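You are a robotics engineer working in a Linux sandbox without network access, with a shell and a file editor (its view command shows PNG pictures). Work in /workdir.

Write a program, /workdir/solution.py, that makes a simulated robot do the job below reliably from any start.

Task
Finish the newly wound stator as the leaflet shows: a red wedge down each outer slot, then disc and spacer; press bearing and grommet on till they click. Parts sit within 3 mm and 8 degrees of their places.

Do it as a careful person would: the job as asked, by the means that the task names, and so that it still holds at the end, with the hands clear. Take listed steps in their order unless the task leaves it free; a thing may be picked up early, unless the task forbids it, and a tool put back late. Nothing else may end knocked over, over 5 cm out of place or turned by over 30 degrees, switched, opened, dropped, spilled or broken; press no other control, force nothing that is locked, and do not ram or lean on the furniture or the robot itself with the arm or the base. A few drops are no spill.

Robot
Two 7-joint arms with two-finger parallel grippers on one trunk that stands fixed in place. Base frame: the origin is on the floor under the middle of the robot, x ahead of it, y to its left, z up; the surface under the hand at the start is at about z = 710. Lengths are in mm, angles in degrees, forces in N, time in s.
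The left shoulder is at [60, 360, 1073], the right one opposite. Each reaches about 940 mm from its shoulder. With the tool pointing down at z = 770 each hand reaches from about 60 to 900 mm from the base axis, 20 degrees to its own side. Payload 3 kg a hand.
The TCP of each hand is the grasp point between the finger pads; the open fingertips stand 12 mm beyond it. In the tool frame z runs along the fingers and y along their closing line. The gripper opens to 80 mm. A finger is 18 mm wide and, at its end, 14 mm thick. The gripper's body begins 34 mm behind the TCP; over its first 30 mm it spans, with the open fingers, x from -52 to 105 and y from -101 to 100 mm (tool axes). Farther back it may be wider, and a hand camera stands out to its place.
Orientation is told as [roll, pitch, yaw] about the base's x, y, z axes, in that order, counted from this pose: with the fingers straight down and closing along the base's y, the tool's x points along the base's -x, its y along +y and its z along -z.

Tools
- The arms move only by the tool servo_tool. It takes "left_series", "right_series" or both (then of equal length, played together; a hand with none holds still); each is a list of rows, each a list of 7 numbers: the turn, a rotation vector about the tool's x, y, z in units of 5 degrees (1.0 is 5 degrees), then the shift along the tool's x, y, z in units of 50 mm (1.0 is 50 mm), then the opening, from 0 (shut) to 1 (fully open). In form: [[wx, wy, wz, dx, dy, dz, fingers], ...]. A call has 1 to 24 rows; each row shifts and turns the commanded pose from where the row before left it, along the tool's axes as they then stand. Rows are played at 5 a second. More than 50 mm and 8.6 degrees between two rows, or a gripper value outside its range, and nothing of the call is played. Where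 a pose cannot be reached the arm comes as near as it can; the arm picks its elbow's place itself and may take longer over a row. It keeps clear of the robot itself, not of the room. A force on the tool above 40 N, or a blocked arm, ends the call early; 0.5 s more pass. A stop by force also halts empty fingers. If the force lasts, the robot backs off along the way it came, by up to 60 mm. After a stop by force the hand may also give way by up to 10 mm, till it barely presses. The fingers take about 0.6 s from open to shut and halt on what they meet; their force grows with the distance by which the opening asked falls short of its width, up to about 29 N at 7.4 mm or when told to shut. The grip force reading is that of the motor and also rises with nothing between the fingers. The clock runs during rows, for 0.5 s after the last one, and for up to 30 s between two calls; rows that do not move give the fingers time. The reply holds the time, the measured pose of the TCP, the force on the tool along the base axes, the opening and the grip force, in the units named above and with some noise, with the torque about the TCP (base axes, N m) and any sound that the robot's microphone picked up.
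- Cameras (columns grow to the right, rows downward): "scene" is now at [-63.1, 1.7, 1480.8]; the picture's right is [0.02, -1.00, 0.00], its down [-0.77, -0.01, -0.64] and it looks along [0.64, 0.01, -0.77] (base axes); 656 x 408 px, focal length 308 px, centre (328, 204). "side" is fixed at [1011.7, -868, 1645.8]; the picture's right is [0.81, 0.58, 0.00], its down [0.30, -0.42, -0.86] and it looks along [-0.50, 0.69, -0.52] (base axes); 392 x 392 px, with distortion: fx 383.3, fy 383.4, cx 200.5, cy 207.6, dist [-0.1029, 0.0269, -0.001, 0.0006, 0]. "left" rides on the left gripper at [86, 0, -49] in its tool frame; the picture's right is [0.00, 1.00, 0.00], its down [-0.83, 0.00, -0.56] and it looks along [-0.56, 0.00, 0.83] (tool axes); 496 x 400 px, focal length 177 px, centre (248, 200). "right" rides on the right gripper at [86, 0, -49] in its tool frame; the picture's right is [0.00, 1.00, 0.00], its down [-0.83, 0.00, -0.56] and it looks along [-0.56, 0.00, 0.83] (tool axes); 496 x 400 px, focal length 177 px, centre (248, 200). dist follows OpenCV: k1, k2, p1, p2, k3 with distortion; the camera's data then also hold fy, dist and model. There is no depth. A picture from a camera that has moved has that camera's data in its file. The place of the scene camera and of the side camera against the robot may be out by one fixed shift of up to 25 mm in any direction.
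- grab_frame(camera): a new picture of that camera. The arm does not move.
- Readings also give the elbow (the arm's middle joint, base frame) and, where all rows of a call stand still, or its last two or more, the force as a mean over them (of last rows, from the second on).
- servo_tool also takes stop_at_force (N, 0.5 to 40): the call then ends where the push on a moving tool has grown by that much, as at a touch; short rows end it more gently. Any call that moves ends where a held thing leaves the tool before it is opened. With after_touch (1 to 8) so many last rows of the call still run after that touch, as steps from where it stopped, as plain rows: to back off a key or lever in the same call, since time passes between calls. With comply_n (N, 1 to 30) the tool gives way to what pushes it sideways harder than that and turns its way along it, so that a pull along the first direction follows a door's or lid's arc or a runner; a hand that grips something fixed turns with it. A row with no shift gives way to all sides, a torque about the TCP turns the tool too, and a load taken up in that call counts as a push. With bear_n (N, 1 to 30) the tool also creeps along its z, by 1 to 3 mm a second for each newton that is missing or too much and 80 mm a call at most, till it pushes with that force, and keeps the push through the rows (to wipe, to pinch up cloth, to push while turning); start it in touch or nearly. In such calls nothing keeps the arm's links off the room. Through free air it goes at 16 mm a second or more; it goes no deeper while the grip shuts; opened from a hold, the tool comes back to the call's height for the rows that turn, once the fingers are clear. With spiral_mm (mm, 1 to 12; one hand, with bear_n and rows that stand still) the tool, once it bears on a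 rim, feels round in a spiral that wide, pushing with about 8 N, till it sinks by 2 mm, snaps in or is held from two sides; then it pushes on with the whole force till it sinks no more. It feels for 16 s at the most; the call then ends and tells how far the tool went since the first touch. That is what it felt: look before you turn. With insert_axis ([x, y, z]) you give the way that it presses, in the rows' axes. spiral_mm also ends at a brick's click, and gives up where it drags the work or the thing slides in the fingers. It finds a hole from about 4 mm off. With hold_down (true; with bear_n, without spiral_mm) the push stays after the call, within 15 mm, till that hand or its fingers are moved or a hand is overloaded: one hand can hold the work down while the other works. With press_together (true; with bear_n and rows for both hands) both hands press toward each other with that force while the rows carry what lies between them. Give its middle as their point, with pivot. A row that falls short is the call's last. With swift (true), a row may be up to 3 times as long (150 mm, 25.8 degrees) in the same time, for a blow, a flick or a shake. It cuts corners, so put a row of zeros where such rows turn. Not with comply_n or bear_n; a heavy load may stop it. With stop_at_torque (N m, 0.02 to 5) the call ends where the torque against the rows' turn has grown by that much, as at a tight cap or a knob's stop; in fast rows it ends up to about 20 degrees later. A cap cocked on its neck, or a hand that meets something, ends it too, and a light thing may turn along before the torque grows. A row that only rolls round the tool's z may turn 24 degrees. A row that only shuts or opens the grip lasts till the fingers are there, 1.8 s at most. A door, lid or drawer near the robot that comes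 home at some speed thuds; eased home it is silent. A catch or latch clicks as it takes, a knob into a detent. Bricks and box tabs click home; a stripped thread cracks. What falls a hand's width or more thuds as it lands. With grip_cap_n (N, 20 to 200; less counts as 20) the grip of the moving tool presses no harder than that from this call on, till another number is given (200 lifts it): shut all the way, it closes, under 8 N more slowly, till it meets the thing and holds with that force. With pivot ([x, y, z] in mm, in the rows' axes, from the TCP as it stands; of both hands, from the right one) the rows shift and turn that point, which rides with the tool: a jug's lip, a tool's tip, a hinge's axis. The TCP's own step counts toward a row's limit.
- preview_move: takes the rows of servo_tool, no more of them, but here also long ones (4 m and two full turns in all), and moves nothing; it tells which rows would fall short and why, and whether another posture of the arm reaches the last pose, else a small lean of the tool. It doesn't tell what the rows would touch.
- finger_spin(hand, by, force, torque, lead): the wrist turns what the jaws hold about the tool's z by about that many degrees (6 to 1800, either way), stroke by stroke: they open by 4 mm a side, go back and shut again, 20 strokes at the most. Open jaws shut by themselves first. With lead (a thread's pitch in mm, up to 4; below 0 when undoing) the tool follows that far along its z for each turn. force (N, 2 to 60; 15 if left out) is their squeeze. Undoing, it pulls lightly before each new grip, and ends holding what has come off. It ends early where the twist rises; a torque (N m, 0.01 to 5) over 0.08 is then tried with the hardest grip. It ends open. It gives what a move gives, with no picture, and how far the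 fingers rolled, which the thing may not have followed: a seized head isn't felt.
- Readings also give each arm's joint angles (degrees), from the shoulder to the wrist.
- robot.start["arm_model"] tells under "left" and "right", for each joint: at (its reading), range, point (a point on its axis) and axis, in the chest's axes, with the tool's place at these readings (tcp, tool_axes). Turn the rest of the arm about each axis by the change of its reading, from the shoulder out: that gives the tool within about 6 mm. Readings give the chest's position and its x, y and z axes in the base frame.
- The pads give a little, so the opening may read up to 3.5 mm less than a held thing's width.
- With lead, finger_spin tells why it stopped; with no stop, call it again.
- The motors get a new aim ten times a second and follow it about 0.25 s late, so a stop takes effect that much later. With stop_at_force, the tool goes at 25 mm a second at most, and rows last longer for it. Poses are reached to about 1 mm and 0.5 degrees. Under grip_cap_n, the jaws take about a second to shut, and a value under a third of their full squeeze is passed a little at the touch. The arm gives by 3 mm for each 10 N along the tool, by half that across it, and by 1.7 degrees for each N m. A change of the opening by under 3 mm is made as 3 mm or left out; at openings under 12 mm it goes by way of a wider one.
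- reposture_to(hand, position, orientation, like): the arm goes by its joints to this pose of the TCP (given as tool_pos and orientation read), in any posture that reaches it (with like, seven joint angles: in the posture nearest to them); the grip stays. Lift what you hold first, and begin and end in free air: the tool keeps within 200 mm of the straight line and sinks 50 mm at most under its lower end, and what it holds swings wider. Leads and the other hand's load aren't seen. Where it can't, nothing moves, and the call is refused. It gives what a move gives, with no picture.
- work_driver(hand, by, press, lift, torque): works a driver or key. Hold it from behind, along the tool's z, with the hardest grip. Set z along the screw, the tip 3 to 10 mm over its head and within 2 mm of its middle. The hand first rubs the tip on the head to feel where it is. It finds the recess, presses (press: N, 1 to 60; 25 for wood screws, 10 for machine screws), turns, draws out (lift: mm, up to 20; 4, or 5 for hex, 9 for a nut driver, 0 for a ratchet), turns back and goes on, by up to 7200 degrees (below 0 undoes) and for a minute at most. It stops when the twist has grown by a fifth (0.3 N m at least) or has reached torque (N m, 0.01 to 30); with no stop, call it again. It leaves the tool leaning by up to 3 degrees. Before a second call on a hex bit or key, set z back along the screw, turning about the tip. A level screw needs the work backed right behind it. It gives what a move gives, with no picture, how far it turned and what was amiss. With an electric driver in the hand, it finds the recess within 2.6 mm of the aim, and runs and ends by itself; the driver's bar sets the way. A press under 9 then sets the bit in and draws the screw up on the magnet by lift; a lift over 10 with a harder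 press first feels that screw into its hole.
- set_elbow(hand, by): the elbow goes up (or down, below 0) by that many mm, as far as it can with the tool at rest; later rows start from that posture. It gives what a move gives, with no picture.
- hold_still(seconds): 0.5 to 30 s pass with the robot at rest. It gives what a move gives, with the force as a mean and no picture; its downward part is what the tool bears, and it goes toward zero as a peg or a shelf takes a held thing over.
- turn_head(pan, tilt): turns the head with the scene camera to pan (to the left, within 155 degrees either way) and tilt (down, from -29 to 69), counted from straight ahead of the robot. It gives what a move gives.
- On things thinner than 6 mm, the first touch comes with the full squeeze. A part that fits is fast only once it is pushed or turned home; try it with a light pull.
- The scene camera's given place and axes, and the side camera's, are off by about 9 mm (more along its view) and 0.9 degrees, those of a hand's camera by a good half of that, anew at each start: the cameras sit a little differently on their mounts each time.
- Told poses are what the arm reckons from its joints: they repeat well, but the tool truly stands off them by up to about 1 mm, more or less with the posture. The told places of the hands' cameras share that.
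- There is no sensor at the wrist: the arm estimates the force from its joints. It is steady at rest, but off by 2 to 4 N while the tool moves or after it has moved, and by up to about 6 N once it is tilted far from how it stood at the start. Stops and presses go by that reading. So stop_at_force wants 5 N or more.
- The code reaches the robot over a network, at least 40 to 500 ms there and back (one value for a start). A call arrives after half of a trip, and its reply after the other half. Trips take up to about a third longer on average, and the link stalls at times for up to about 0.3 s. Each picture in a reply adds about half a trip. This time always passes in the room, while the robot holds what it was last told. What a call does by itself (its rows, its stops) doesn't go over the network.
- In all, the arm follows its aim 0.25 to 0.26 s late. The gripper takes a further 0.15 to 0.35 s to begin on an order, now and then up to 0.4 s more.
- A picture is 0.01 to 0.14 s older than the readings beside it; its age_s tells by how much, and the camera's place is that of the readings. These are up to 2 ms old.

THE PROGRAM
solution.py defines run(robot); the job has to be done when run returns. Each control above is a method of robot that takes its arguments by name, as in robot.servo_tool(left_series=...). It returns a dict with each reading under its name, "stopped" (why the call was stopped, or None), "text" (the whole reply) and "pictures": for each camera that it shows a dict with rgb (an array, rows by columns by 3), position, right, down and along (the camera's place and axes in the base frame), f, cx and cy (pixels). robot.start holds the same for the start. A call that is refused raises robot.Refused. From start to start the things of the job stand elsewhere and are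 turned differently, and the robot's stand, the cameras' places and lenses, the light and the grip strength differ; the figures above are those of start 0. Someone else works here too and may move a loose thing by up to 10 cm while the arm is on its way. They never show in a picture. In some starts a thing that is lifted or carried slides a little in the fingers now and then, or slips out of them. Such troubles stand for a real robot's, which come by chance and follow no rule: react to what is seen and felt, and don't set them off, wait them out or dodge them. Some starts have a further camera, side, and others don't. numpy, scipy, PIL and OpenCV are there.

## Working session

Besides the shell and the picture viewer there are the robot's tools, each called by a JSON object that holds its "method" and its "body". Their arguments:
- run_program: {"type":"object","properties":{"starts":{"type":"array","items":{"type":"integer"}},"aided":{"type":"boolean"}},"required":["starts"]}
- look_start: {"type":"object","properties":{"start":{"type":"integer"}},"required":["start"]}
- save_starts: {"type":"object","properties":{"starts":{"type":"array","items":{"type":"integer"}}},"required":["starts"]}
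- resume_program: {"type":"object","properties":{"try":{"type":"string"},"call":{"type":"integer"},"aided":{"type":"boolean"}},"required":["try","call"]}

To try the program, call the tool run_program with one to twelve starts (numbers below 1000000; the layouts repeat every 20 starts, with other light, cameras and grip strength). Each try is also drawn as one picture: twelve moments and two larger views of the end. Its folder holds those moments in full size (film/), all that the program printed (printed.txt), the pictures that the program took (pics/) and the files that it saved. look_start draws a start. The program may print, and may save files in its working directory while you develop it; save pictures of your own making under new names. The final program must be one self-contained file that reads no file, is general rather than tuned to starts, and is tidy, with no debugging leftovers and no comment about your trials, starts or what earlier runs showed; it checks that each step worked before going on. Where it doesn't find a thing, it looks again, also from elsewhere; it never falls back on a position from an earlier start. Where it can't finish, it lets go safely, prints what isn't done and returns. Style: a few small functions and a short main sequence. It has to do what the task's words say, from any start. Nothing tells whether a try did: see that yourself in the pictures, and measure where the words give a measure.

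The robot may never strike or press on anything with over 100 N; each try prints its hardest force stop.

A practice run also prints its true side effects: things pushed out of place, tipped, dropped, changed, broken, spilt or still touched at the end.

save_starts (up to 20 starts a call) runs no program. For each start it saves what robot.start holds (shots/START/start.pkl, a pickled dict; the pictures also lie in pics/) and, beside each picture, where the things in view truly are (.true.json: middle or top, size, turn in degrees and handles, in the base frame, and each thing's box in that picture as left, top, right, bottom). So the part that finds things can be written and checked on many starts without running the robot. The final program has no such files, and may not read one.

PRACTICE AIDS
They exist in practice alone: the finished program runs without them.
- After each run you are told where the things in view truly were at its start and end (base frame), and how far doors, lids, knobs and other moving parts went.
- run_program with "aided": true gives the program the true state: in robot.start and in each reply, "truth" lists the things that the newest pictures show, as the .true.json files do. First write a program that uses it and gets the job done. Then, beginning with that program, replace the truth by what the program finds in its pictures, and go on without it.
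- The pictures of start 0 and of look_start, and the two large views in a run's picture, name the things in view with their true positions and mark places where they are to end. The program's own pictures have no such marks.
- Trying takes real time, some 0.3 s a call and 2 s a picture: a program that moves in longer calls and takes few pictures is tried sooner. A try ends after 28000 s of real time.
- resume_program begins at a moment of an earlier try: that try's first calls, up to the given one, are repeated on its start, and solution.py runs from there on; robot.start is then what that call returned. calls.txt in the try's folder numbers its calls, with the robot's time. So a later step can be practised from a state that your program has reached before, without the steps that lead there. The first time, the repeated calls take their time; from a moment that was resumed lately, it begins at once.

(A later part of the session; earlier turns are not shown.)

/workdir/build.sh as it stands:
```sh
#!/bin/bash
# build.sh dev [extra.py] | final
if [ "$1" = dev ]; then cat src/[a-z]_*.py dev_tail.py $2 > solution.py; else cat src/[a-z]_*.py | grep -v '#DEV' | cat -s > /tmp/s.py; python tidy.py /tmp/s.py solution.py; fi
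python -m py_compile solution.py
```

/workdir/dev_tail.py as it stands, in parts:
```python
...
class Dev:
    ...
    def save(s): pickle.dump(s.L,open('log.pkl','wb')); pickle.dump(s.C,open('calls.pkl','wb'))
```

{"method": "run_program", "body": {"starts": [150,151,152,153,154,155,156,157,158,159,160,161], "aided": false}}

```text
start 150: the program ran to its end; ended at 934 s after 544 calls; force stops 0; side effects: none; picture: runs/031_start150/film.png
truly, at the start (base frame, mm): long red wedge middle [463.0, 380.0, 735.0], turned -90.0 degrees; long red wedge middle [463.0, -20.0, 735.0], turned -90.0 degrees; long red wedge middle [463.0, 348.0, 735.0], turned -90.0 degrees; long red wedge middle [463.0, -52.0, 735.0], turned -90.0 degrees; long red wedge middle [463.0, 316.0, 735.0], turned -90.0 degrees; long red wedge middle [463.0, -84.0, 735.0], turned -90.0 degrees; long red wedge middle [463.0, -116.0, 735.0], turned -90.0 degrees; green insulating disc middle [547.0, 345.0, 731.0], turned -90.0 degrees; brass spacer middle [505.0, 204.0, 723.0], turned 135.0 degrees; orange sealed bearing middle [548.0, -139.0, 723.0], turned 124.0 degrees; black grommet middle [514.0, -5.0, 725.0], turned 70.0 degrees; wedge and disc board middle [515.0, 300.0, 720.0], turned -90.0 degrees; stator leaflet middle [706.0, 152.0, 844.0], turned -90.0 degrees; newly wound stator middle [515.0, 100.0, 781.0], turned -90.0 degrees; wedge and bearing board middle [515.0, -100.0, 720.0], turned -90.0 degrees; wedging block middle [515.0, 100.0, 730.0], turned -90.0 degrees
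truly, at the end (base frame, mm): long red wedge middle [499.0, 159.0, 767.0], turned -76.0 degrees; long red wedge middle [575.0, 84.0, 767.0], turned -15.0 degrees; long red wedge middle [472.0, 143.0, 767.0], turned -45.0 degrees; long red wedge middle [559.0, 56.0, 767.0], turned -48.0 degrees; long red wedge middle [456.0, 116.0, 767.0], turned -15.0 degrees; long red wedge middle [531.0, 40.0, 767.0], turned -75.0 degrees; long red wedge middle [531.0, 160.0, 767.0], turned -104.0 degrees; long red wedge middle [456.0, 84.0, 767.0], turned -162.0 degrees; long red wedge middle [559.0, 144.0, 767.0], turned -135.0 degrees; long red wedge middle [472.0, 56.0, 767.0], turned -134.0 degrees; long red wedge middle [575.0, 116.0, 767.0], turned -165.0 degrees; long red wedge middle [499.0, 40.0, 767.0], turned -107.0 degrees; green insulating disc middle [515.0, 100.0, 773.0], turned -90.0 degrees; brass spacer middle [516.0, 100.0, 783.0], turned -168.0 degrees; orange sealed bearing middle [515.0, 100.0, 794.0], turned 124.0 degrees; black grommet middle [515.0, 100.0, 835.0], turned 7.0 degrees
truly, parts that move: red side cutters handle turns from 0 (shut) to 38 (open) degrees: -0 at the start, -0 to -0 on the way, -0 at the end
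The stator is finished.

start 151: the program ran to its end; ended at 615 s after 408 calls; force stops 0; side effects: none; picture: runs/031_start151/film.png
truly, at the start (base frame, mm): long red wedge middle [460.0, -121.0, 735.0], turned -89.0 degrees; long red wedge middle [458.0, 245.0, 735.0], turned -89.0 degrees; long red wedge middle [460.0, -153.0, 735.0], turned -89.0 degrees; long red wedge middle [459.0, 213.0, 735.0], turned -89.0 degrees; long red wedge middle [460.0, -185.0, 735.0], turned -89.0 degrees; long red wedge middle [459.0, 181.0, 735.0], turned -89.0 degrees; long red wedge middle [461.0, -217.0, 735.0], turned -89.0 degrees; long red wedge middle [459.0, 149.0, 735.0], turned -89.0 degrees; long red wedge middle [461.0, -249.0, 735.0], turned -89.0 degrees; long red wedge middle [460.0, 117.0, 735.0], turned -89.0 degrees; long red wedge middle [461.0, -281.0, 735.0], turned -89.0 degrees; green insulating disc middle [542.0, 243.0, 731.0], turned -89.0 degrees; brass spacer middle [514.0, 135.0, 723.0], turned -6.0 degrees; orange sealed bearing middle [556.0, -112.0, 723.0], turned -158.0 degrees; black grommet middle [510.0, -282.0, 725.0], turned 76.0 degrees; wedge and disc board middle [511.0, 198.0, 720.0], turned -89.0 degrees
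truly, at the end (base frame, mm): long red wedge middle [498.0, 59.0, 767.0], turned -74.0 degrees; long red wedge middle [575.0, -15.0, 767.0], turned -11.0 degrees; long red wedge middle [470.0, 43.0, 767.0], turned -44.0 degrees; long red wedge middle [559.0, -43.0, 767.0], turned -44.0 degrees; long red wedge middle [455.0, 15.0, 767.0], turned -14.0 degrees; long red wedge middle [532.0, -60.0, 767.0], turned -74.0 degrees; long red wedge middle [530.0, 60.0, 767.0], turned -105.0 degrees; long red wedge middle [455.0, -17.0, 767.0], turned -165.0 degrees; long red wedge middle [558.0, 44.0, 767.0], turned -135.0 degrees; long red wedge middle [472.0, -44.0, 767.0], turned -135.0 degrees; long red wedge middle [574.0, 17.0, 767.0], turned -164.0 degrees; long red wedge middle [500.0, -60.0, 767.0], turned -104.0 degrees; green insulating disc middle [515.0, 0.0, 773.0], turned -88.0 degrees; brass spacer middle [515.0, 0.0, 783.0], turned 38.0 degrees; orange sealed bearing middle [515.0, 0.0, 794.0], turned -138.0 degrees; black grommet middle [515.0, 0.0, 835.0], turned 77.0 degrees
The stator is finished.

start 152: the program ran to its end; ended at 841 s after 462 calls; force stops 0; side effects: none; picture: runs/031_start152/film.png
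truly, at the start (base frame, mm): long red wedge middle [563.0, 230.0, 735.0], turned -90.0 degrees; long red wedge middle [563.0, 198.0, 735.0], turned -90.0 degrees; long red wedge middle [563.0, 166.0, 735.0], turned -90.0 degrees; long red wedge middle [563.0, 134.0, 735.0], turned -90.0 degrees; long red wedge middle [563.0, 102.0, 735.0], turned -90.0 degrees; long red wedge middle [563.0, 70.0, 735.0], turned -90.0 degrees; green insulating disc middle [647.0, 195.0, 731.0], turned -90.0 degrees; brass spacer middle [627.0, 75.0, 723.0], turned 78.0 degrees; orange sealed bearing middle [618.0, -228.0, 723.0], turned 16.0 degrees; black grommet middle [527.0, -233.0, 722.0], turned 157.0 degrees; wedge and disc board middle [615.0, 150.0, 720.0], turned -90.0 degrees; newly wound stator middle [615.0, -50.0, 781.0], turned -90.0 degrees; wedge and bearing board middle [615.0, -250.0, 720.0], turned -90.0 degrees; copper wire middle [730.0, 433.0, 718.0]; wedging block middle [615.0, -50.0, 730.0], turned -90.0 degrees; stator leaflet middle [806.0, 2.0, 844.0], turned -90.0 degrees
truly, at the end (base frame, mm): long red wedge middle [597.0, 9.0, 767.0], turned -75.0 degrees; long red wedge middle [675.0, -65.0, 767.0], turned -14.0 degrees; long red wedge middle [570.0, -7.0, 767.0], turned -44.0 degrees; long red wedge middle [659.0, -93.0, 767.0], turned -45.0 degrees; long red wedge middle [555.0, -35.0, 767.0], turned -14.0 degrees; long red wedge middle [632.0, -109.0, 767.0], turned -75.0 degrees; long red wedge middle [630.0, 10.0, 767.0], turned -103.0 degrees; long red wedge middle [555.0, -67.0, 767.0], turned -161.0 degrees; long red wedge middle [658.0, -6.0, 767.0], turned -134.0 degrees; long red wedge middle [572.0, -95.0, 767.0], turned -134.0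 degrees; long red wedge middle [674.0, -33.0, 767.0], turned -165.0 degrees; long red wedge middle [600.0, -110.0, 767.0], turned -104.0 degrees; green insulating disc middle [615.0, -50.0, 773.0], turned -95.0 degrees; brass spacer middle [615.0, -50.0, 783.0], turned 128.0 degrees; orange sealed bearing middle [615.0, -50.0, 794.0], turned 12.0 degrees; black grommet middle [615.0, -50.0, 835.0], turned 166.0 degrees
truly, parts that move: red side cutters handle turns from 0 (shut) to 38 (open) degrees: -0 at the start, -0 to -0 on the way, -0 at the end
The stator is finished.

start 153: the program ran to its end; ended at 825 s after 461 calls; force stops 0; side effects: none; picture: runs/031_start153/film.png
truly, at the start (base frame, mm): long red wedge middle [463.0, -170.0, 735.0], turned -90.0 degrees; long red wedge middle [463.0, 198.0, 735.0], turned -90.0 degrees; long red wedge middle [463.0, -202.0, 735.0], turned -90.0 degrees; long red wedge middle [463.0, 166.0, 735.0], turned -90.0 degrees; long red wedge middle [463.0, -234.0, 735.0], turned -90.0 degrees; long red wedge middle [463.0, 134.0, 735.0], turned -90.0 degrees; long red wedge middle [463.0, -266.0, 735.0], turned -90.0 degrees; long red wedge middle [463.0, 102.0, 735.0], turned -90.0 degrees; long red wedge middle [463.0, -298.0, 735.0], turned -90.0 degrees; long red wedge middle [463.0, 70.0, 735.0], turned -90.0 degrees; long red wedge middle [463.0, -330.0, 735.0], turned -90.0 degrees; green insulating disc middle [547.0, 195.0, 731.0], turned -90.0 degrees; brass spacer middle [517.0, 70.0, 723.0], turned 133.0 degrees; orange sealed bearing middle [514.0, -274.0, 723.0], turned -13.0 degrees; black grommet middle [585.0, -313.0, 725.0], turned -117.0 degrees; wedge and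 bearing board middle [515.0, -250.0, 720.0], turned -90.0 degrees
truly, at the end (base frame, mm): long red wedge middle [498.0, 10.0, 767.0], turned -74.0 degrees; long red wedge middle [575.0, -65.0, 767.0], turned -14.0 degrees; long red wedge middle [471.0, -7.0, 767.0], turned -45.0 degrees; long red wedge middle [559.0, -93.0, 767.0], turned -44.0 degrees; long red wedge middle [455.0, -34.0, 767.0], turned -14.0 degrees; long red wedge middle [532.0, -110.0, 767.0], turned -74.0 degrees; long red wedge middle [530.0, 10.0, 767.0], turned -107.0 degrees; long red wedge middle [456.0, -67.0, 767.0], turned -166.0 degrees; long red wedge middle [558.0, -6.0, 767.0], turned -134.0 degrees; long red wedge middle [472.0, -94.0, 767.0], turned -134.0 degrees; long red wedge middle [575.0, -34.0, 767.0], turned -164.0 degrees; long red wedge middle [500.0, -110.0, 767.0], turned -105.0 degrees; green insulating disc middle [515.0, -50.0, 773.0], turned -88.0 degrees; brass spacer middle [515.0, -50.0, 783.0], turned -178.0 degrees; orange sealed bearing middle [515.0, -50.0, 794.0], turned -13.0 degrees; black grommet middle [515.0, -50.0, 835.0], turned -118.0 degrees
The stator is finished.

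start 154: the program ran to its end; ended at 740 s after 459 calls; force stops 0; side effects: none; picture: runs/031_start154/film.png
truly, at the start (base frame, mm): long red wedge middle [509.0, -63.0, 735.0], turned -89.0 degrees; long red wedge middle [513.0, 266.0, 735.0], turned -90.0 degrees; long red wedge middle [513.0, 234.0, 735.0], turned -90.0 degrees; long red wedge middle [513.0, 202.0, 735.0], turned -90.0 degrees; long red wedge middle [513.0, 170.0, 735.0], turned -90.0 degrees; green insulating disc middle [597.0, 295.0, 731.0], turned -90.0 degrees; brass spacer middle [598.0, 170.0, 723.0], turned -78.0 degrees; orange sealed bearing middle [568.0, -131.0, 723.0], turned -8.0 degrees; black grommet middle [475.0, -177.0, 722.0], turned -158.0 degrees; wedge and disc board middle [565.0, 250.0, 720.0], turned -90.0 degrees; copper wire middle [680.0, 533.0, 718.0]; wedge and bearing board middle [562.0, -142.0, 720.0], turned -89.0 degrees; stator leaflet middle [756.0, 102.0, 844.0], turned -90.0 degrees; newly wound stator middle [565.0, 50.0, 781.0], turned -90.0 degrees; wedging block middle [565.0, 50.0, 730.0], turned -90.0 degrees
truly, at the end (base frame, mm): long red wedge middle [549.0, 110.0, 767.0], turned -76.0 degrees; long red wedge middle [625.0, 34.0, 767.0], turned -14.0 degrees; long red wedge middle [521.0, 94.0, 767.0], turned -45.0 degrees; long red wedge middle [609.0, 7.0, 767.0], turned -45.0 degrees; long red wedge middle [506.0, 66.0, 767.0], turned -14.0 degrees; long red wedge middle [581.0, -10.0, 767.0], turned -75.0 degrees; long red wedge middle [581.0, 110.0, 767.0], turned -103.0 degrees; long red wedge middle [506.0, 34.0, 767.0], turned -166.0 degrees; long red wedge middle [609.0, 94.0, 767.0],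 turned -133.0 degrees; long red wedge middle [522.0, 7.0, 767.0], turned -134.0 degrees; long red wedge middle [625.0, 66.0, 767.0], turned -164.0 degrees; long red wedge middle [549.0, -9.0, 767.0], turned -104.0 degrees; green insulating disc middle [566.0, 50.0, 773.0], turned -94.0 degrees; brass spacer middle [566.0, 50.0, 783.0], turned -103.0 degrees; orange sealed bearing middle [565.0, 50.0, 794.0], turned -9.0 degrees; black grommet middle [565.0, 50.0, 835.0], turned -167.0 degrees
truly, parts that move: red side cutters handle turns from 0 (shut) to 38 (open) degrees: -0 at the start, -0 to -0 on the way, -0 at the end
The stator is finished.

start 155: the program ran to its end; ended at 188 s after 117 calls; force stops 0; side effects: none; picture: runs/031_start155/film.png
truly, at the start (base frame, mm): long red wedge middle [463.0, -220.0, 735.0], turned -90.0 degrees; long red wedge middle [463.0, 116.0, 735.0], turned -90.0 degrees; long red wedge middle [463.0, 84.0, 735.0], turned -90.0 degrees; long red wedge middle [463.0, 52.0, 735.0], turned -90.0 degrees; long red wedge middle [463.0, 20.0, 735.0], turned -90.0 degrees; long red wedge middle [463.0, -380.0, 735.0], turned -90.0 degrees; green insulating disc middle [547.0, 145.0, 731.0], turned -90.0 degrees; brass spacer middle [572.0, 14.0, 723.0], turned -73.0 degrees; orange sealed bearing middle [531.0, -361.0, 723.0], turned -148.0 degrees; black grommet middle [517.0, -307.0, 725.0], turned 178.0 degrees; wedge and bearing board middle [515.0, -300.0, 720.0], turned -90.0 degrees; newly wound stator middle [515.0, -100.0, 781.0], turned -90.0 degrees; stator leaflet middle [706.0, -48.0, 844.0], turned -90.0 degrees; wedging block middle [515.0, -100.0, 730.0], turned -90.0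 degrees; wedge and disc board middle [515.0, 100.0, 720.0], turned -90.0 degrees; copper wire middle [630.0, 383.0, 718.0]
truly, at the end (base frame, mm): long red wedge middle [574.0, -118.0, 767.0], turned -18.0 degrees; long red wedge middle [558.0, -145.0, 767.0], turned -46.0 degrees; long red wedge middle [529.0, -161.0, 767.0], turned -76.0 degrees; long red wedge middle [463.0, -316.0, 735.0], turned -90.0 degrees; long red wedge middle [463.0, -348.0, 735.0], turned -90.0 degrees; long red wedge middle [463.0, -380.0, 735.0], turned -90.0 degrees; green insulating disc middle [547.0, 145.0, 731.0], turned -90.0 degrees; brass spacer middle [572.0, 14.0, 723.0], turned -73.0 degrees; orange sealed bearing middle [531.0, -361.0, 723.0], turned -148.0 degrees; black grommet middle [517.0, -307.0, 725.0], turned 178.0 degrees; copper wire middle [630.0, 383.0, 718.0]; wedge and bearing board middle [515.0, -300.0, 720.0], turned -90.0 degrees; wire spool middle [350.0, 844.0, 785.0], turned -90.0 degrees
Stopped: it found no way there; nothing moved. Not done: wedges, disc, spacer, bearing, grommet.

start 156: the program ran to its end; ended at 760 s after 439 calls; force stops 0; side effects: none; picture: runs/031_start156/film.png
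truly, at the start (base frame, mm): long red wedge middle [513.0, 180.0, 735.0], turned -90.0 degrees; long red wedge middle [513.0, -220.0, 735.0], turned -90.0 degrees; long red wedge middle [513.0, -252.0, 735.0], turned -90.0 degrees; long red wedge middle [513.0, 116.0, 735.0], turned -90.0 degrees; long red wedge middle [513.0, 84.0, 735.0], turned -90.0 degrees; long red wedge middle [513.0, 52.0, 735.0], turned -90.0 degrees; long red wedge middle [513.0, 20.0, 735.0], turned -90.0 degrees; green insulating disc middle [597.0, 145.0, 731.0], turned -90.0 degrees; brass spacer middle [561.0, 45.0, 723.0], turned 130.0 degrees; orange sealed bearing middle [565.0, -324.0, 723.0], turned -179.0 degrees; black grommet middle [601.0, -383.0, 725.0], turned 41.0 degrees; stator leaflet middle [756.0, -48.0, 844.0], turned -90.0 degrees; wedge and bearing board middle [565.0, -300.0, 720.0], turned -90.0 degrees; wedge and disc board middle [565.0, 100.0, 720.0], turned -90.0 degrees; newly wound stator middle [565.0, -100.0, 781.0], turned -90.0 degrees; wedging block middle [565.0, -100.0, 730.0], turned -90.0 degrees
truly, at the end (base frame, mm): long red wedge middle [549.0, -40.0, 767.0], turned -76.0 degrees; long red wedge middle [624.0, -117.0, 767.0], turned -15.0 degrees; long red wedge middle [521.0, -56.0, 767.0], turned -46.0 degrees; long red wedge middle [608.0, -144.0, 767.0], turned -48.0 degrees; long red wedge middle [506.0, -83.0, 767.0], turned -16.0 degrees; long red wedge middle [580.0, -159.0, 767.0], turned -76.0 degrees; long red wedge middle [582.0, -41.0, 767.0], turned -106.0 degrees; long red wedge middle [505.0, -115.0, 767.0], turned -164.0 degrees; long red wedge middle [609.0, -57.0, 767.0], turned -134.0 degrees; long red wedge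 middle [521.0, -143.0, 767.0], turned -136.0 degrees; long red wedge middle [625.0, -84.0, 767.0], turned -163.0 degrees; long red wedge middle [549.0, -159.0, 767.0], turned -105.0 degrees; green insulating disc middle [565.0, -99.0, 773.0], turned -90.0 degrees; brass spacer middle [565.0, -99.0, 783.0], turned 103.0 degrees; orange sealed bearing middle [565.0, -100.0, 794.0], turned -178.0 degrees; black grommet middle [565.0, -100.0, 835.0], turned 39.0 degrees
The stator is finished.

start 157: the program ran to its end; ended at 780 s after 489 calls; force stops 0; side effects: none; picture: runs/031_start157/film.png
truly, at the start (base frame, mm): long red wedge middle [510.0, -134.0, 735.0], turned -93.0 degrees; long red wedge middle [508.0, -166.0, 735.0], turned -93.0 degrees; long red wedge middle [507.0, -198.0, 735.0], turned -93.0 degrees; long red wedge middle [505.0, -230.0, 735.0], turned -93.0 degrees; long red wedge middle [503.0, -261.0, 735.0], turned -93.0 degrees; long red wedge middle [513.0, 120.0, 735.0], turned -90.0 degrees; long red wedge middle [501.0, -293.0, 735.0], turned -93.0 degrees; green insulating disc middle [597.0, 245.0, 731.0], turned -90.0 degrees; brass spacer middle [565.0, 155.0, 723.0], turned -112.0 degrees; orange sealed bearing middle [554.0, -165.0, 723.0], turned 132.0 degrees; black grommet middle [615.0, -167.0, 725.0], turned -41.0 degrees; wedge and bearing board middle [558.0, -216.0, 720.0], turned -93.0 degrees; wedge and disc board middle [565.0, 200.0, 720.0], turned -90.0 degrees; newly wound stator middle [565.0, 0.0, 781.0], turned -90.0 degrees; stator leaflet middle [756.0, 52.0, 844.0], turned -90.0 degrees; wedging block middle [565.0, 0.0, 730.0], turned -90.0 degrees
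truly, at the end (base frame, mm): long red wedge middle [550.0, 59.0, 767.0], turned -75.0 degrees; long red wedge middle [626.0, -16.0, 767.0], turned -16.0 degrees; long red wedge middle [523.0, 43.0, 767.0], turned -44.0 degrees; long red wedge middle [610.0, -44.0, 767.0], turned -45.0 degrees; long red wedge middle [507.0, 16.0, 767.0], turned -14.0 degrees; long red wedge middle [582.0, -60.0, 767.0], turned -76.0 degrees; long red wedge middle [582.0, 59.0, 767.0], turned -105.0 degrees; long red wedge middle [507.0, -16.0, 767.0], turned -165.0 degrees; long red wedge middle [610.0, 43.0, 767.0], turned -134.0 degrees; long red wedge middle [523.0, -44.0, 767.0], turned -135.0 degrees; long red wedge middle [626.0, 15.0, 767.0], turned -165.0 degrees; long red wedge middle [550.0, -60.0, 767.0], turned -105.0 degrees; green insulating disc middle [566.0, -1.0, 773.0], turned -90.0 degrees; brass spacer middle [566.0, -1.0, 783.0], turned -74.0 degrees; orange sealed bearing middle [566.0, 0.0, 794.0], turned 107.0 degrees; black grommet middle [566.0, 0.0, 835.0], turned -43.0 degrees
truly, parts that move: red side cutters handle turns from 0 (shut) to 38 (open) degrees: -0 at the start, -0 to -0 on the way, -0 at the end
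The stator is finished.

start 158: the program ran to its end; ended at 703 s after 478 calls; force stops 0; side effects: none; picture: runs/031_start158/film.png
truly, at the start (base frame, mm): long red wedge middle [463.0, 330.0, 735.0], turned -90.0 degrees; long red wedge middle [463.0, -70.0, 735.0], turned -90.0 degrees; long red wedge middle [463.0, 298.0, 735.0], turned -90.0 degrees; long red wedge middle [463.0, -102.0, 735.0], turned -90.0 degrees; long red wedge middle [463.0, 266.0, 735.0], turned -90.0 degrees; long red wedge middle [463.0, -134.0, 735.0], turned -90.0 degrees; long red wedge middle [463.0, 234.0, 735.0], turned -90.0 degrees; long red wedge middle [463.0, -166.0, 735.0], turned -90.0 degrees; long red wedge middle [463.0, 202.0, 735.0], turned -90.0 degrees; long red wedge middle [463.0, -198.0, 735.0], turned -90.0 degrees; long red wedge middle [463.0, 170.0, 735.0], turned -90.0 degrees; long red wedge middle [463.0, -230.0, 735.0], turned -90.0 degrees; green insulating disc middle [547.0, 295.0, 731.0], turned -90.0 degrees; brass spacer middle [563.0, 160.0, 723.0], turned 140.0 degrees; orange sealed bearing middle [594.0, -167.0, 723.0], turned -83.0 degrees; black grommet middle [424.0, -65.0, 721.0], turned -163.0 degrees
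truly, at the end (base frame, mm): long red wedge middle [500.0, 110.0, 767.0], turned -76.0 degrees; long red wedge middle [574.0, 33.0, 767.0], turned -15.0 degrees; long red wedge middle [472.0, 94.0, 767.0], turned -46.0 degrees; long red wedge middle [557.0, 5.0, 767.0], turned -46.0 degrees; long red wedge middle [455.0, 66.0, 767.0], turned -16.0 degrees; long red wedge middle [529.0, -10.0, 767.0], turned -75.0 degrees; long red wedge middle [532.0, 109.0, 767.0], turned -106.0 degrees; long red wedge middle [455.0, 35.0, 767.0], turned -167.0 degrees; long red wedge middle [559.0, 93.0, 767.0], turned -137.0 degrees; long red wedge middle [470.0, 7.0, 767.0], turned -136.0 degrees; long red wedge middle [575.0, 65.0, 767.0], turned -166.0 degrees; long red wedge middle [498.0, -10.0, 767.0], turned -105.0 degrees; green insulating disc middle [515.0, 50.0, 773.0], turned -91.0 degrees; brass spacer middle [515.0, 50.0, 783.0], turned 122.0 degrees; orange sealed bearing middle [515.0, 50.0, 794.0], turned -82.0 degrees; black grommet middle [515.0, 50.0, 835.0], turned -168.0 degrees
truly, parts that move: red side cutters handle turns from 0 (shut) to 38 (open) degrees: -0 at the start, -0 to -0 on the way, -0 at the end
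The stator is finished.

start 159: the program ran to its end; ended at 1100 s after 611 calls; force stops 0; side effects: none; picture: runs/031_start159/film.png
truly, at the start (base frame, mm): long red wedge middle [500.0, -119.0, 735.0], turned -86.0 degrees; long red wedge middle [503.0, 181.0, 735.0], turned -91.0 degrees; long red wedge middle [502.0, 149.0, 735.0], turned -91.0 degrees; long red wedge middle [502.0, 117.0, 735.0], turned -91.0 degrees; green insulating disc middle [589.0, 240.0, 731.0], turned -91.0 degrees; brass spacer middle [586.0, 145.0, 723.0], turned -91.0 degrees; orange sealed bearing middle [641.0, -202.0, 722.0], turned 161.0 degrees; black grommet middle [596.0, -100.0, 725.0], turned 2.0 degrees; wedge and disc board middle [556.0, 195.0, 720.0], turned -91.0 degrees; wedge and bearing board middle [557.0, -195.0, 720.0], turned -86.0 degrees; newly wound stator middle [565.0, 0.0, 781.0], turned -90.0 degrees; stator leaflet middle [756.0, 52.0, 844.0], turned -90.0 degrees; copper wire middle [680.0, 483.0, 718.0]; wedging block middle [565.0, 0.0, 730.0], turned -90.0 degrees
truly, at the end (base frame, mm): long red wedge middle [624.0, -17.0, 767.0], turned -17.0 degrees; long red wedge middle [607.0, -44.0, 767.0], turned -47.0 degrees; long red wedge middle [579.0, -59.0, 767.0], turned -77.0 degrees; long red wedge middle [520.0, -42.0, 767.0], turned -137.0 degrees; long red wedge middle [625.0, 15.0, 767.0], turned -167.0 degrees; long red wedge middle [547.0, -58.0, 767.0], turned -107.0 degrees; green insulating disc middle [564.0, 1.0, 773.0], turned -101.0 degrees; orange sealed bearing middle [565.0, 0.0, 794.0], turned 152.0 degrees; black grommet middle [596.0, -99.0, 725.0], turned 2.0 degrees; copper wire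 middle [680.0, 483.0, 718.0]
truly, parts that move: red side cutters handle turns from 0 (shut) to 38 (open) degrees: -0 at the start, -0 to -0 on the way, -0 at the end
Stopped: the left hand could not get to [ 669. -152.  863.]. Not done: grommet.

start 160: the program ran to its end; ended at 634 s after 410 calls; force stops 0; side effects: none; picture: runs/031_start160/film.png
truly, at the start (base frame, mm): long red wedge middle [513.0, 230.0, 735.0], turned -90.0 degrees; long red wedge middle [513.0, -170.0, 735.0], turned -90.0 degrees; long red wedge middle [513.0, 198.0, 735.0], turned -90.0 degrees; long red wedge middle [513.0, -202.0, 735.0], turned -90.0 degrees; long red wedge middle [513.0, 166.0, 735.0], turned -90.0 degrees; long red wedge middle [513.0, -234.0, 735.0], turned -90.0 degrees; long red wedge middle [513.0, 134.0, 735.0], turned -90.0 degrees; long red wedge middle [513.0, -266.0, 735.0], turned -90.0 degrees; long red wedge middle [513.0, 102.0, 735.0], turned -90.0 degrees; long red wedge middle [513.0, -298.0, 735.0], turned -90.0 degrees; long red wedge middle [513.0, 70.0, 735.0], turned -90.0 degrees; green insulating disc middle [597.0, 195.0, 731.0], turned -90.0 degrees; brass spacer middle [620.0, 77.0, 723.0], turned 47.0 degrees; orange sealed bearing middle [614.0, -247.0, 723.0], turned -34.0 degrees; black grommet middle [553.0, -209.0, 725.0], turned 100.0 degrees; wedge and bearing board middle [565.0, -250.0, 720.0], turned -90.0 degrees
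truly, at the end (base frame, mm): long red wedge middle [548.0, 9.0, 767.0], turned -74.0 degrees; long red wedge middle [625.0, -65.0, 767.0], turned -15.0 degrees; long red wedge middle [520.0, -7.0, 767.0], turned -44.0 degrees; long red wedge middle [609.0, -93.0, 767.0], turned -44.0 degrees; long red wedge middle [505.0, -35.0, 767.0], turned -14.0 degrees; long red wedge middle [582.0, -109.0, 767.0], turned -74.0 degrees; long red wedge middle [580.0, 10.0, 767.0], turned -104.0 degrees; long red wedge middle [505.0, -67.0, 767.0], turned -164.0 degrees; long red wedge middle [608.0, -6.0, 767.0], turned -136.0 degrees; long red wedge middle [522.0, -94.0, 767.0], turned -132.0 degrees; long red wedge middle [624.0, -33.0, 767.0], turned -164.0 degrees; long red wedge middle [550.0, -110.0, 767.0], turned -104.0 degrees; green insulating disc middle [565.0, -50.0, 773.0], turned -90.0 degrees; brass spacer middle [565.0, -50.0, 783.0], turned 32.0 degrees; orange sealed bearing middle [565.0, -50.0, 794.0], turned -34.0 degrees; black grommet middle [565.0, -50.0, 835.0], turned 71.0 degrees
truly, parts that move: red side cutters handle turns from 0 (shut) to 38 (open) degrees: -0 at the start, -0 to -0 on the way, -0 at the end
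The stator is finished.

start 161: the program ran to its end; ended at 708 s after 482 calls; force stops 0; side effects: none; picture: runs/031_start161/film.png
truly, at the start (base frame, mm): long red wedge middle [463.0, 380.0, 735.0], turned -90.0 degrees; long red wedge middle [456.0, -18.0, 735.0], turned -92.0 degrees; long red wedge middle [463.0, 348.0, 735.0], turned -90.0 degrees; long red wedge middle [455.0, -50.0, 735.0], turned -92.0 degrees; long red wedge middle [463.0, 316.0, 735.0], turned -90.0 degrees; long red wedge middle [454.0, -82.0, 735.0], turned -92.0 degrees; long red wedge middle [463.0, 284.0, 735.0], turned -90.0 degrees; long red wedge middle [452.0, -114.0, 735.0], turned -92.0 degrees; long red wedge middle [463.0, 252.0, 735.0], turned -90.0 degrees; long red wedge middle [451.0, -146.0, 735.0], turned -92.0 degrees; long red wedge middle [463.0, 220.0, 735.0], turned -90.0 degrees; long red wedge middle [450.0, -178.0, 735.0], turned -92.0 degrees; green insulating disc middle [547.0, 345.0, 731.0], turned -90.0 degrees; brass spacer middle [541.0, 226.0, 723.0], turned -179.0 degrees; orange sealed bearing middle [511.0, -209.0, 721.0], turned 121.0 degrees; black grommet middle [597.0, -90.0, 721.0], turned -69.0 degrees
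truly, at the end (base frame, mm): long red wedge middle [500.0, 160.0, 767.0], turned -76.0 degrees; long red wedge middle [574.0, 83.0, 767.0], turned -17.0 degrees; long red wedge middle [472.0, 144.0, 767.0], turned -45.0 degrees; long red wedge middle [558.0, 55.0, 767.0], turned -46.0 degrees; long red wedge middle [456.0, 117.0, 767.0], turned -15.0 degrees; long red wedge middle [530.0, 41.0, 767.0], turned -76.0 degrees; long red wedge middle [532.0, 159.0, 767.0], turned -106.0 degrees; long red wedge middle [455.0, 85.0, 767.0], turned -166.0 degrees; long red wedge middle [559.0, 143.0, 767.0], turned -136.0 degrees; long red wedge middle [470.0, 57.0, 767.0], turned -136.0 degrees; long red wedge middle [575.0, 115.0, 767.0], turned -167.0 degrees; long red wedge middle [498.0, 41.0, 767.0], turned -105.0 degrees; green insulating disc middle [515.0, 100.0, 773.0], turned -90.0 degrees; brass spacer middle [515.0, 100.0, 783.0], turned 150.0 degrees; orange sealed bearing middle [515.0, 100.0, 794.0], turned 29.0 degrees; black grommet middle [515.0, 100.0, 835.0], turned -78.0 degrees
The stator is finished.
```

```bash
cd /workdir && cp solution.py final_v2.py && tail -12 runs/031_start155/calls.txt | cut -c1-300; cat runs/031_start155/printed.txt; echo; tail -130 runs/031_start159/calls.txt | cut -c1-170; ls runs/031_start159/pics | tail -40 | tr '\n' ' '
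```

```text
105 158.5 s servo_tool
106 159.9 s servo_tool
107 162.4 s servo_tool
108 163.7 s servo_tool
109 166.3 s servo_tool
110 167.6 s servo_tool
111 173.3 s reposture_to
112 176.6 s servo_tool
113 180.5 s servo_tool
114 182.4 s servo_tool
115 185.2 s servo_tool
116 187.4 s reposture_to
Stopped: it found no way there; nothing moved. Not done: wedges, disc, spacer, bearing, grommet.

482 846.6 s servo_tool
483 849.7 s servo_tool
484 850.0 s grab_frame
485 852.6 s servo_tool
486 853.0 s grab_frame
487 855.6 s servo_tool
488 856.0 s grab_frame
489 860.1 s servo_tool
490 861.5 s servo_tool
491 862.5 s servo_tool
492 864.1 s servo_tool
493 867.5 s reposture_to
494 869.8 s servo_tool
495 870.1 s grab_frame
496 871.8 s servo_tool
497 872.1 s grab_frame
498 877.2 s servo_tool
499 879.1 s reposture_to
500 882.7 s servo_tool
501 883.0 s grab_frame
502 884.7 s servo_tool
503 885.0 s grab_frame
504 891.7 s servo_tool
505 892.0 s grab_frame
506 895.4 s servo_tool
507 895.7 s grab_frame
508 898.1 s servo_tool
509 898.5 s grab_frame
510 902.5 s servo_tool
511 903.7 s servo_tool
512 905.0 s servo_tool
513 906.5 s servo_tool
514 907.5 s servo_tool
515 911.0 s servo_tool
516 911.4 s grab_frame
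517 914.0 s servo_tool
518 914.3 s grab_frame
519 916.8 s servo_tool
520 917.1 s grab_frame
521 922.8 s servo_tool
522 924.2 s servo_tool
523 925.4 s servo_tool
524 928.0 s servo_tool
525 928.4 s grab_frame
526 930.8 s servo_tool
527 931.2 s grab_frame
528 933.8 s servo_tool
529 934.2 s grab_frame
530 940.8 s servo_tool
531 941.1 s grab_frame
532 943.5 s servo_tool
533 943.9 s grab_frame
534 946.5 s servo_tool
535 946.8 s grab_frame
536 950.6 s servo_tool
537 953.5 s reposture_to
538 956.3 s servo_tool
539 956.6 s grab_frame
540 958.2 s servo_tool
541 958.6 s grab_frame
542 963.8 s servo_tool
543 966.0 s reposture_to
544 970.4 s servo_tool
545 970.7 s grab_frame
546 973.1 s servo_tool
547 973.4 s grab_frame
548 979.4 s servo_tool
549 979.8 s grab_frame
550 982.4 s servo_tool
551 982.8 s grab_frame
552 985.2 s servo_tool
553 985.5 s grab_frame
554 989.3 s servo_tool
555 990.5 s servo_tool
556 991.8 s servo_tool
557 993.0 s servo_tool
558 994.5 s servo_tool
559 995.5 s servo_tool
560 999.0 s servo_tool
561 999.3 s grab_frame
562 1001.9 s servo_tool
563 1002.3 s grab_frame
564 1004.7 s servo_tool
565 1005.0 s grab_frame
566 1010.1 s servo_tool
567 1011.3 s servo_tool
568 1012.5 s servo_tool
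569 1015.0 s servo_tool
570 1015.4 s grab_frame
571 1018.0 s servo_tool
572 1018.3 s grab_frame
573 1020.9 s servo_tool
574 1021.3 s grab_frame
575 1025.6 s servo_tool
576 1026.8 s servo_tool
577 1028.2 s servo_tool
578 1029.2 s servo_tool
579 1030.8 s servo_tool
580 1033.6 s reposture_to
581 1037.2 s servo_tool
582 1037.6 s grab_frame
583 1039.2 s servo_tool
584 1039.6 s grab_frame
585 1046.3 s servo_tool
586 1046.6 s grab_frame
587 1049.3 s servo_tool
588 1049.6 s grab_frame
589 1052.4 s servo_tool
590 1052.7 s grab_frame
591 1058.0 s servo_tool
592 1058.4 s grab_frame
593 1061.0 s servo_tool
594 1061.3 s grab_frame
595 1063.8 s servo_tool
596 1064.1 s grab_frame
597 1068.2 s servo_tool
598 1069.7 s servo_tool
599 1070.9 s servo_tool
600 1074.8 s servo_tool
601 1075.1 s grab_frame
602 1077.7 s servo_tool
603 1078.0 s grab_frame
604 1080.4 s servo_tool
605 1080.7 s grab_frame
606 1084.9 s servo_tool
607 1086.3 s servo_tool
608 1089.9 s reposture_to
609 1094.8 s servo_tool
610 1096.1 s servo_tool
611 1099.9 s reposture_to
606_right.json 606_right.png 608_right.json 608_right.png 610_right.json 610_right.png 618_right.json 618_right.png 620_right.json 620_right.png 622_right.json 622_right.png 627_right.json 627_right.png 629_right.json 629_right.png 631_right.json 631_right.png 640_left.json 640_left.png 642_left.json 642_left.png 644_left.json 644_left.png 646_left.json 646_left.png 648_left.json 648_left.png 650_left.json 650_left.png 652_left.json 652_left.png 654_left.json 654_left.png 659_left.json 659_left.png 661_left.json 661_left.png 663_left.json 663_left.png 
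```

View /workdir/runs/031_start155/film.png

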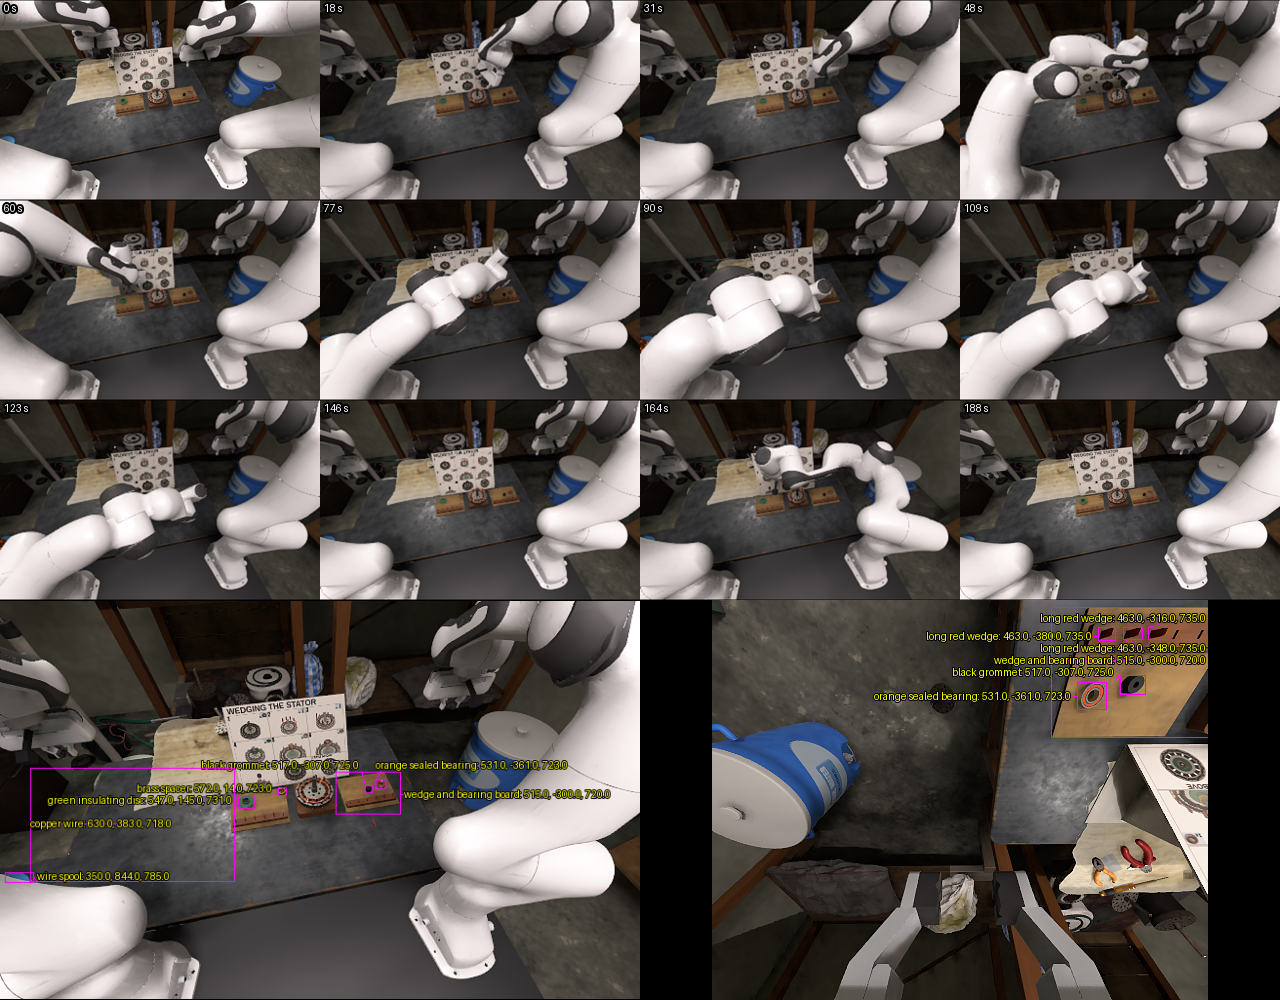

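```bash
cd /workdir && ./build.sh dev && cat mkres.py && cat > /tmp/v.py <<'E'
import glob,sys
from PIL import Image
fs=sorted(glob.glob('runs/031_start159/pics/*.png'),key=lambda f:int(f.split('/')[-1].split('_')[0]))
fs=[f for f in fs if int(f.split('/')[-1].split('_')[0])>=505][:20]
print([f.split('/')[-1] for f in fs])
W=Image.new('RGB',(5*330,4*266))
for k,f in enumerate(fs): W.paste(Image.open(f).resize((330,266)),(k%5*330,k//5*266))
W.save('/tmp/m.png')
E
python /tmp/v.py
```

```text
# mkres.py run_dir call  -> prints a prelude that rebuilds the hands' knowledge at that call
import sys,pickle,numpy as np
L=pickle.load(open('runs/'+sys.argv[1]+'/log.pkl','rb')); n=int(sys.argv[2]); K={}
for l in L:
    if l['n']<=n and l['stator'] is not None: K[l['cam']]=([float(v) for v in l['trim']],[float(v) for v in l['stator']])
print('KNOWN=',K)
print('''
def resumed(robot):
    robot=Dev(robot); r=robot.hold_still(seconds=0.5)
    robot.start=dict(r,pictures={s:robot.grab_frame(camera=s)['pictures'][s] for s in ('left','right')})
    left,right=Hand(robot,'left'),Hand(robot,'right'); left.other,right.other=right,left
    for h in (left,right):
        h.mount,h.stator=map(np.array,KNOWN[h.side])
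        if h.opening<3: h.opening=0
    bench=Bench(left.stator)
    return robot,left,right,bench
''')
['508_right.png', '510_right.png', '512_right.png', '514_right.png', '516_right.png', '525_right.png', '527_right.png', '529_right.png', '538_right.png', '540_right.png', '542_right.png', '549_left.png', '551_left.png', '556_right.png', '558_right.png', '560_right.png', '562_right.png', '564_right.png', '571_right.png', '573_right.png']
```

{"method": "run_program", "body": {"starts": [155,159], "aided": true}}

```text
start 155: the program ran to its end; ended at 766 s after 464 calls; force stops 0; side effects: none; picture: runs/032_start155/film.png
truly, at the start (base frame, mm): long red wedge middle [463.0, -220.0, 735.0], turned -90.0 degrees; long red wedge middle [463.0, 116.0, 735.0], turned -90.0 degrees; long red wedge middle [463.0, 84.0, 735.0], turned -90.0 degrees; long red wedge middle [463.0, 52.0, 735.0], turned -90.0 degrees; long red wedge middle [463.0, 20.0, 735.0], turned -90.0 degrees; long red wedge middle [463.0, -380.0, 735.0], turned -90.0 degrees; green insulating disc middle [547.0, 145.0, 731.0], turned -90.0 degrees; brass spacer middle [572.0, 14.0, 723.0], turned -73.0 degrees; orange sealed bearing middle [531.0, -361.0, 723.0], turned -148.0 degrees; black grommet middle [517.0, -307.0, 725.0], turned 178.0 degrees; wedge and bearing board middle [515.0, -300.0, 720.0], turned -90.0 degrees; newly wound stator middle [515.0, -100.0, 781.0], turned -90.0 degrees; stator leaflet middle [706.0, -48.0, 844.0], turned -90.0 degrees; wedging block middle [515.0, -100.0, 730.0], turned -90.0 degrees; wedge and disc board middle [515.0, 100.0, 720.0], turned -90.0 degrees; copper wire middle [630.0, 383.0, 718.0]
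truly, at the end (base frame, mm): long red wedge middle [499.0, -41.0, 767.0], turned -76.0 degrees; long red wedge middle [575.0, -117.0, 767.0], turned -15.0 degrees; long red wedge middle [471.0, -56.0, 767.0], turned -45.0 degrees; long red wedge middle [558.0, -144.0, 767.0], turned -46.0 degrees; long red wedge middle [455.0, -84.0, 767.0], turned -18.0 degrees; long red wedge middle [530.0, -160.0, 767.0], turned -75.0 degrees; long red wedge middle [531.0, -41.0, 767.0], turned -106.0 degrees; long red wedge middle [559.0, -57.0, 767.0], turned -135.0 degrees; long red wedge middle [574.0, -85.0, 767.0], turned -165.0 degrees; long red wedge middle [498.0, -160.0, 767.0], turned -105.0 degrees; green insulating disc middle [515.0, -101.0, 773.0], turned -90.0 degrees; orange sealed bearing middle [515.0, -100.0, 794.0], turned -149.0 degrees; black grommet middle [515.0, -100.0, 835.0], turned 168.0 degrees; copper wire middle [630.0, 383.0, 718.0]; wedge and bearing board middle [515.0, -298.0, 720.0], turned -90.0 degrees; wire spool middle [350.0, 844.0, 785.0], turned -90.0 degrees
The stator is finished.

start 159: the program ran to its end; ended at 858 s after 491 calls; force stops 0; side effects: none; picture: runs/032_start159/film.png
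truly, at the start (base frame, mm): long red wedge middle [500.0, -119.0, 735.0], turned -86.0 degrees; long red wedge middle [503.0, 181.0, 735.0], turned -91.0 degrees; long red wedge middle [502.0, 149.0, 735.0], turned -91.0 degrees; long red wedge middle [502.0, 117.0, 735.0], turned -91.0 degrees; green insulating disc middle [589.0, 240.0, 731.0], turned -91.0 degrees; brass spacer middle [586.0, 145.0, 723.0], turned -91.0 degrees; orange sealed bearing middle [641.0, -202.0, 722.0], turned 161.0 degrees; black grommet middle [596.0, -100.0, 725.0], turned 2.0 degrees; wedge and disc board middle [556.0, 195.0, 720.0], turned -91.0 degrees; wedge and bearing board middle [557.0, -195.0, 720.0], turned -86.0 degrees; newly wound stator middle [565.0, 0.0, 781.0], turned -90.0 degrees; stator leaflet middle [756.0, 52.0, 844.0], turned -90.0 degrees; copper wire middle [680.0, 483.0, 718.0]; wedging block middle [565.0, 0.0, 730.0], turned -90.0 degrees
truly, at the end (base frame, mm): long red wedge middle [549.0, 59.0, 767.0], turned -76.0 degrees; long red wedge middle [624.0, -16.0, 767.0], turned -15.0 degrees; long red wedge middle [521.0, 44.0, 767.0], turned -44.0 degrees; long red wedge middle [608.0, -44.0, 767.0], turned -46.0 degrees; long red wedge middle [505.0, 16.0, 767.0], turned -15.0 degrees; long red wedge middle [581.0, -60.0, 767.0], turned -75.0 degrees; long red wedge middle [581.0, 60.0, 767.0], turned -105.0 degrees; long red wedge middle [505.0, -16.0, 767.0], turned -165.0 degrees; long red wedge middle [608.0, 43.0, 767.0], turned -135.0 degrees; long red wedge middle [521.0, -44.0, 767.0], turned -135.0 degrees; long red wedge middle [624.0, 16.0, 767.0], turned -165.0 degrees; long red wedge middle [549.0, -60.0, 767.0], turned -106.0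 degrees; green insulating disc middle [564.0, 0.0, 773.0], turned -92.0 degrees; brass spacer middle [565.0, 0.0, 783.0], turned -123.0 degrees; orange sealed bearing middle [565.0, 0.0, 794.0], turned 152.0 degrees; black grommet middle [565.0, 0.0, 835.0], turned -87.0 degrees
truly, parts that move: red side cutters handle turns from 0 (shut) to 38 (open) degrees: -0 at the start, -0 to -0 on the way, -0 at the end
The stator is finished.
```

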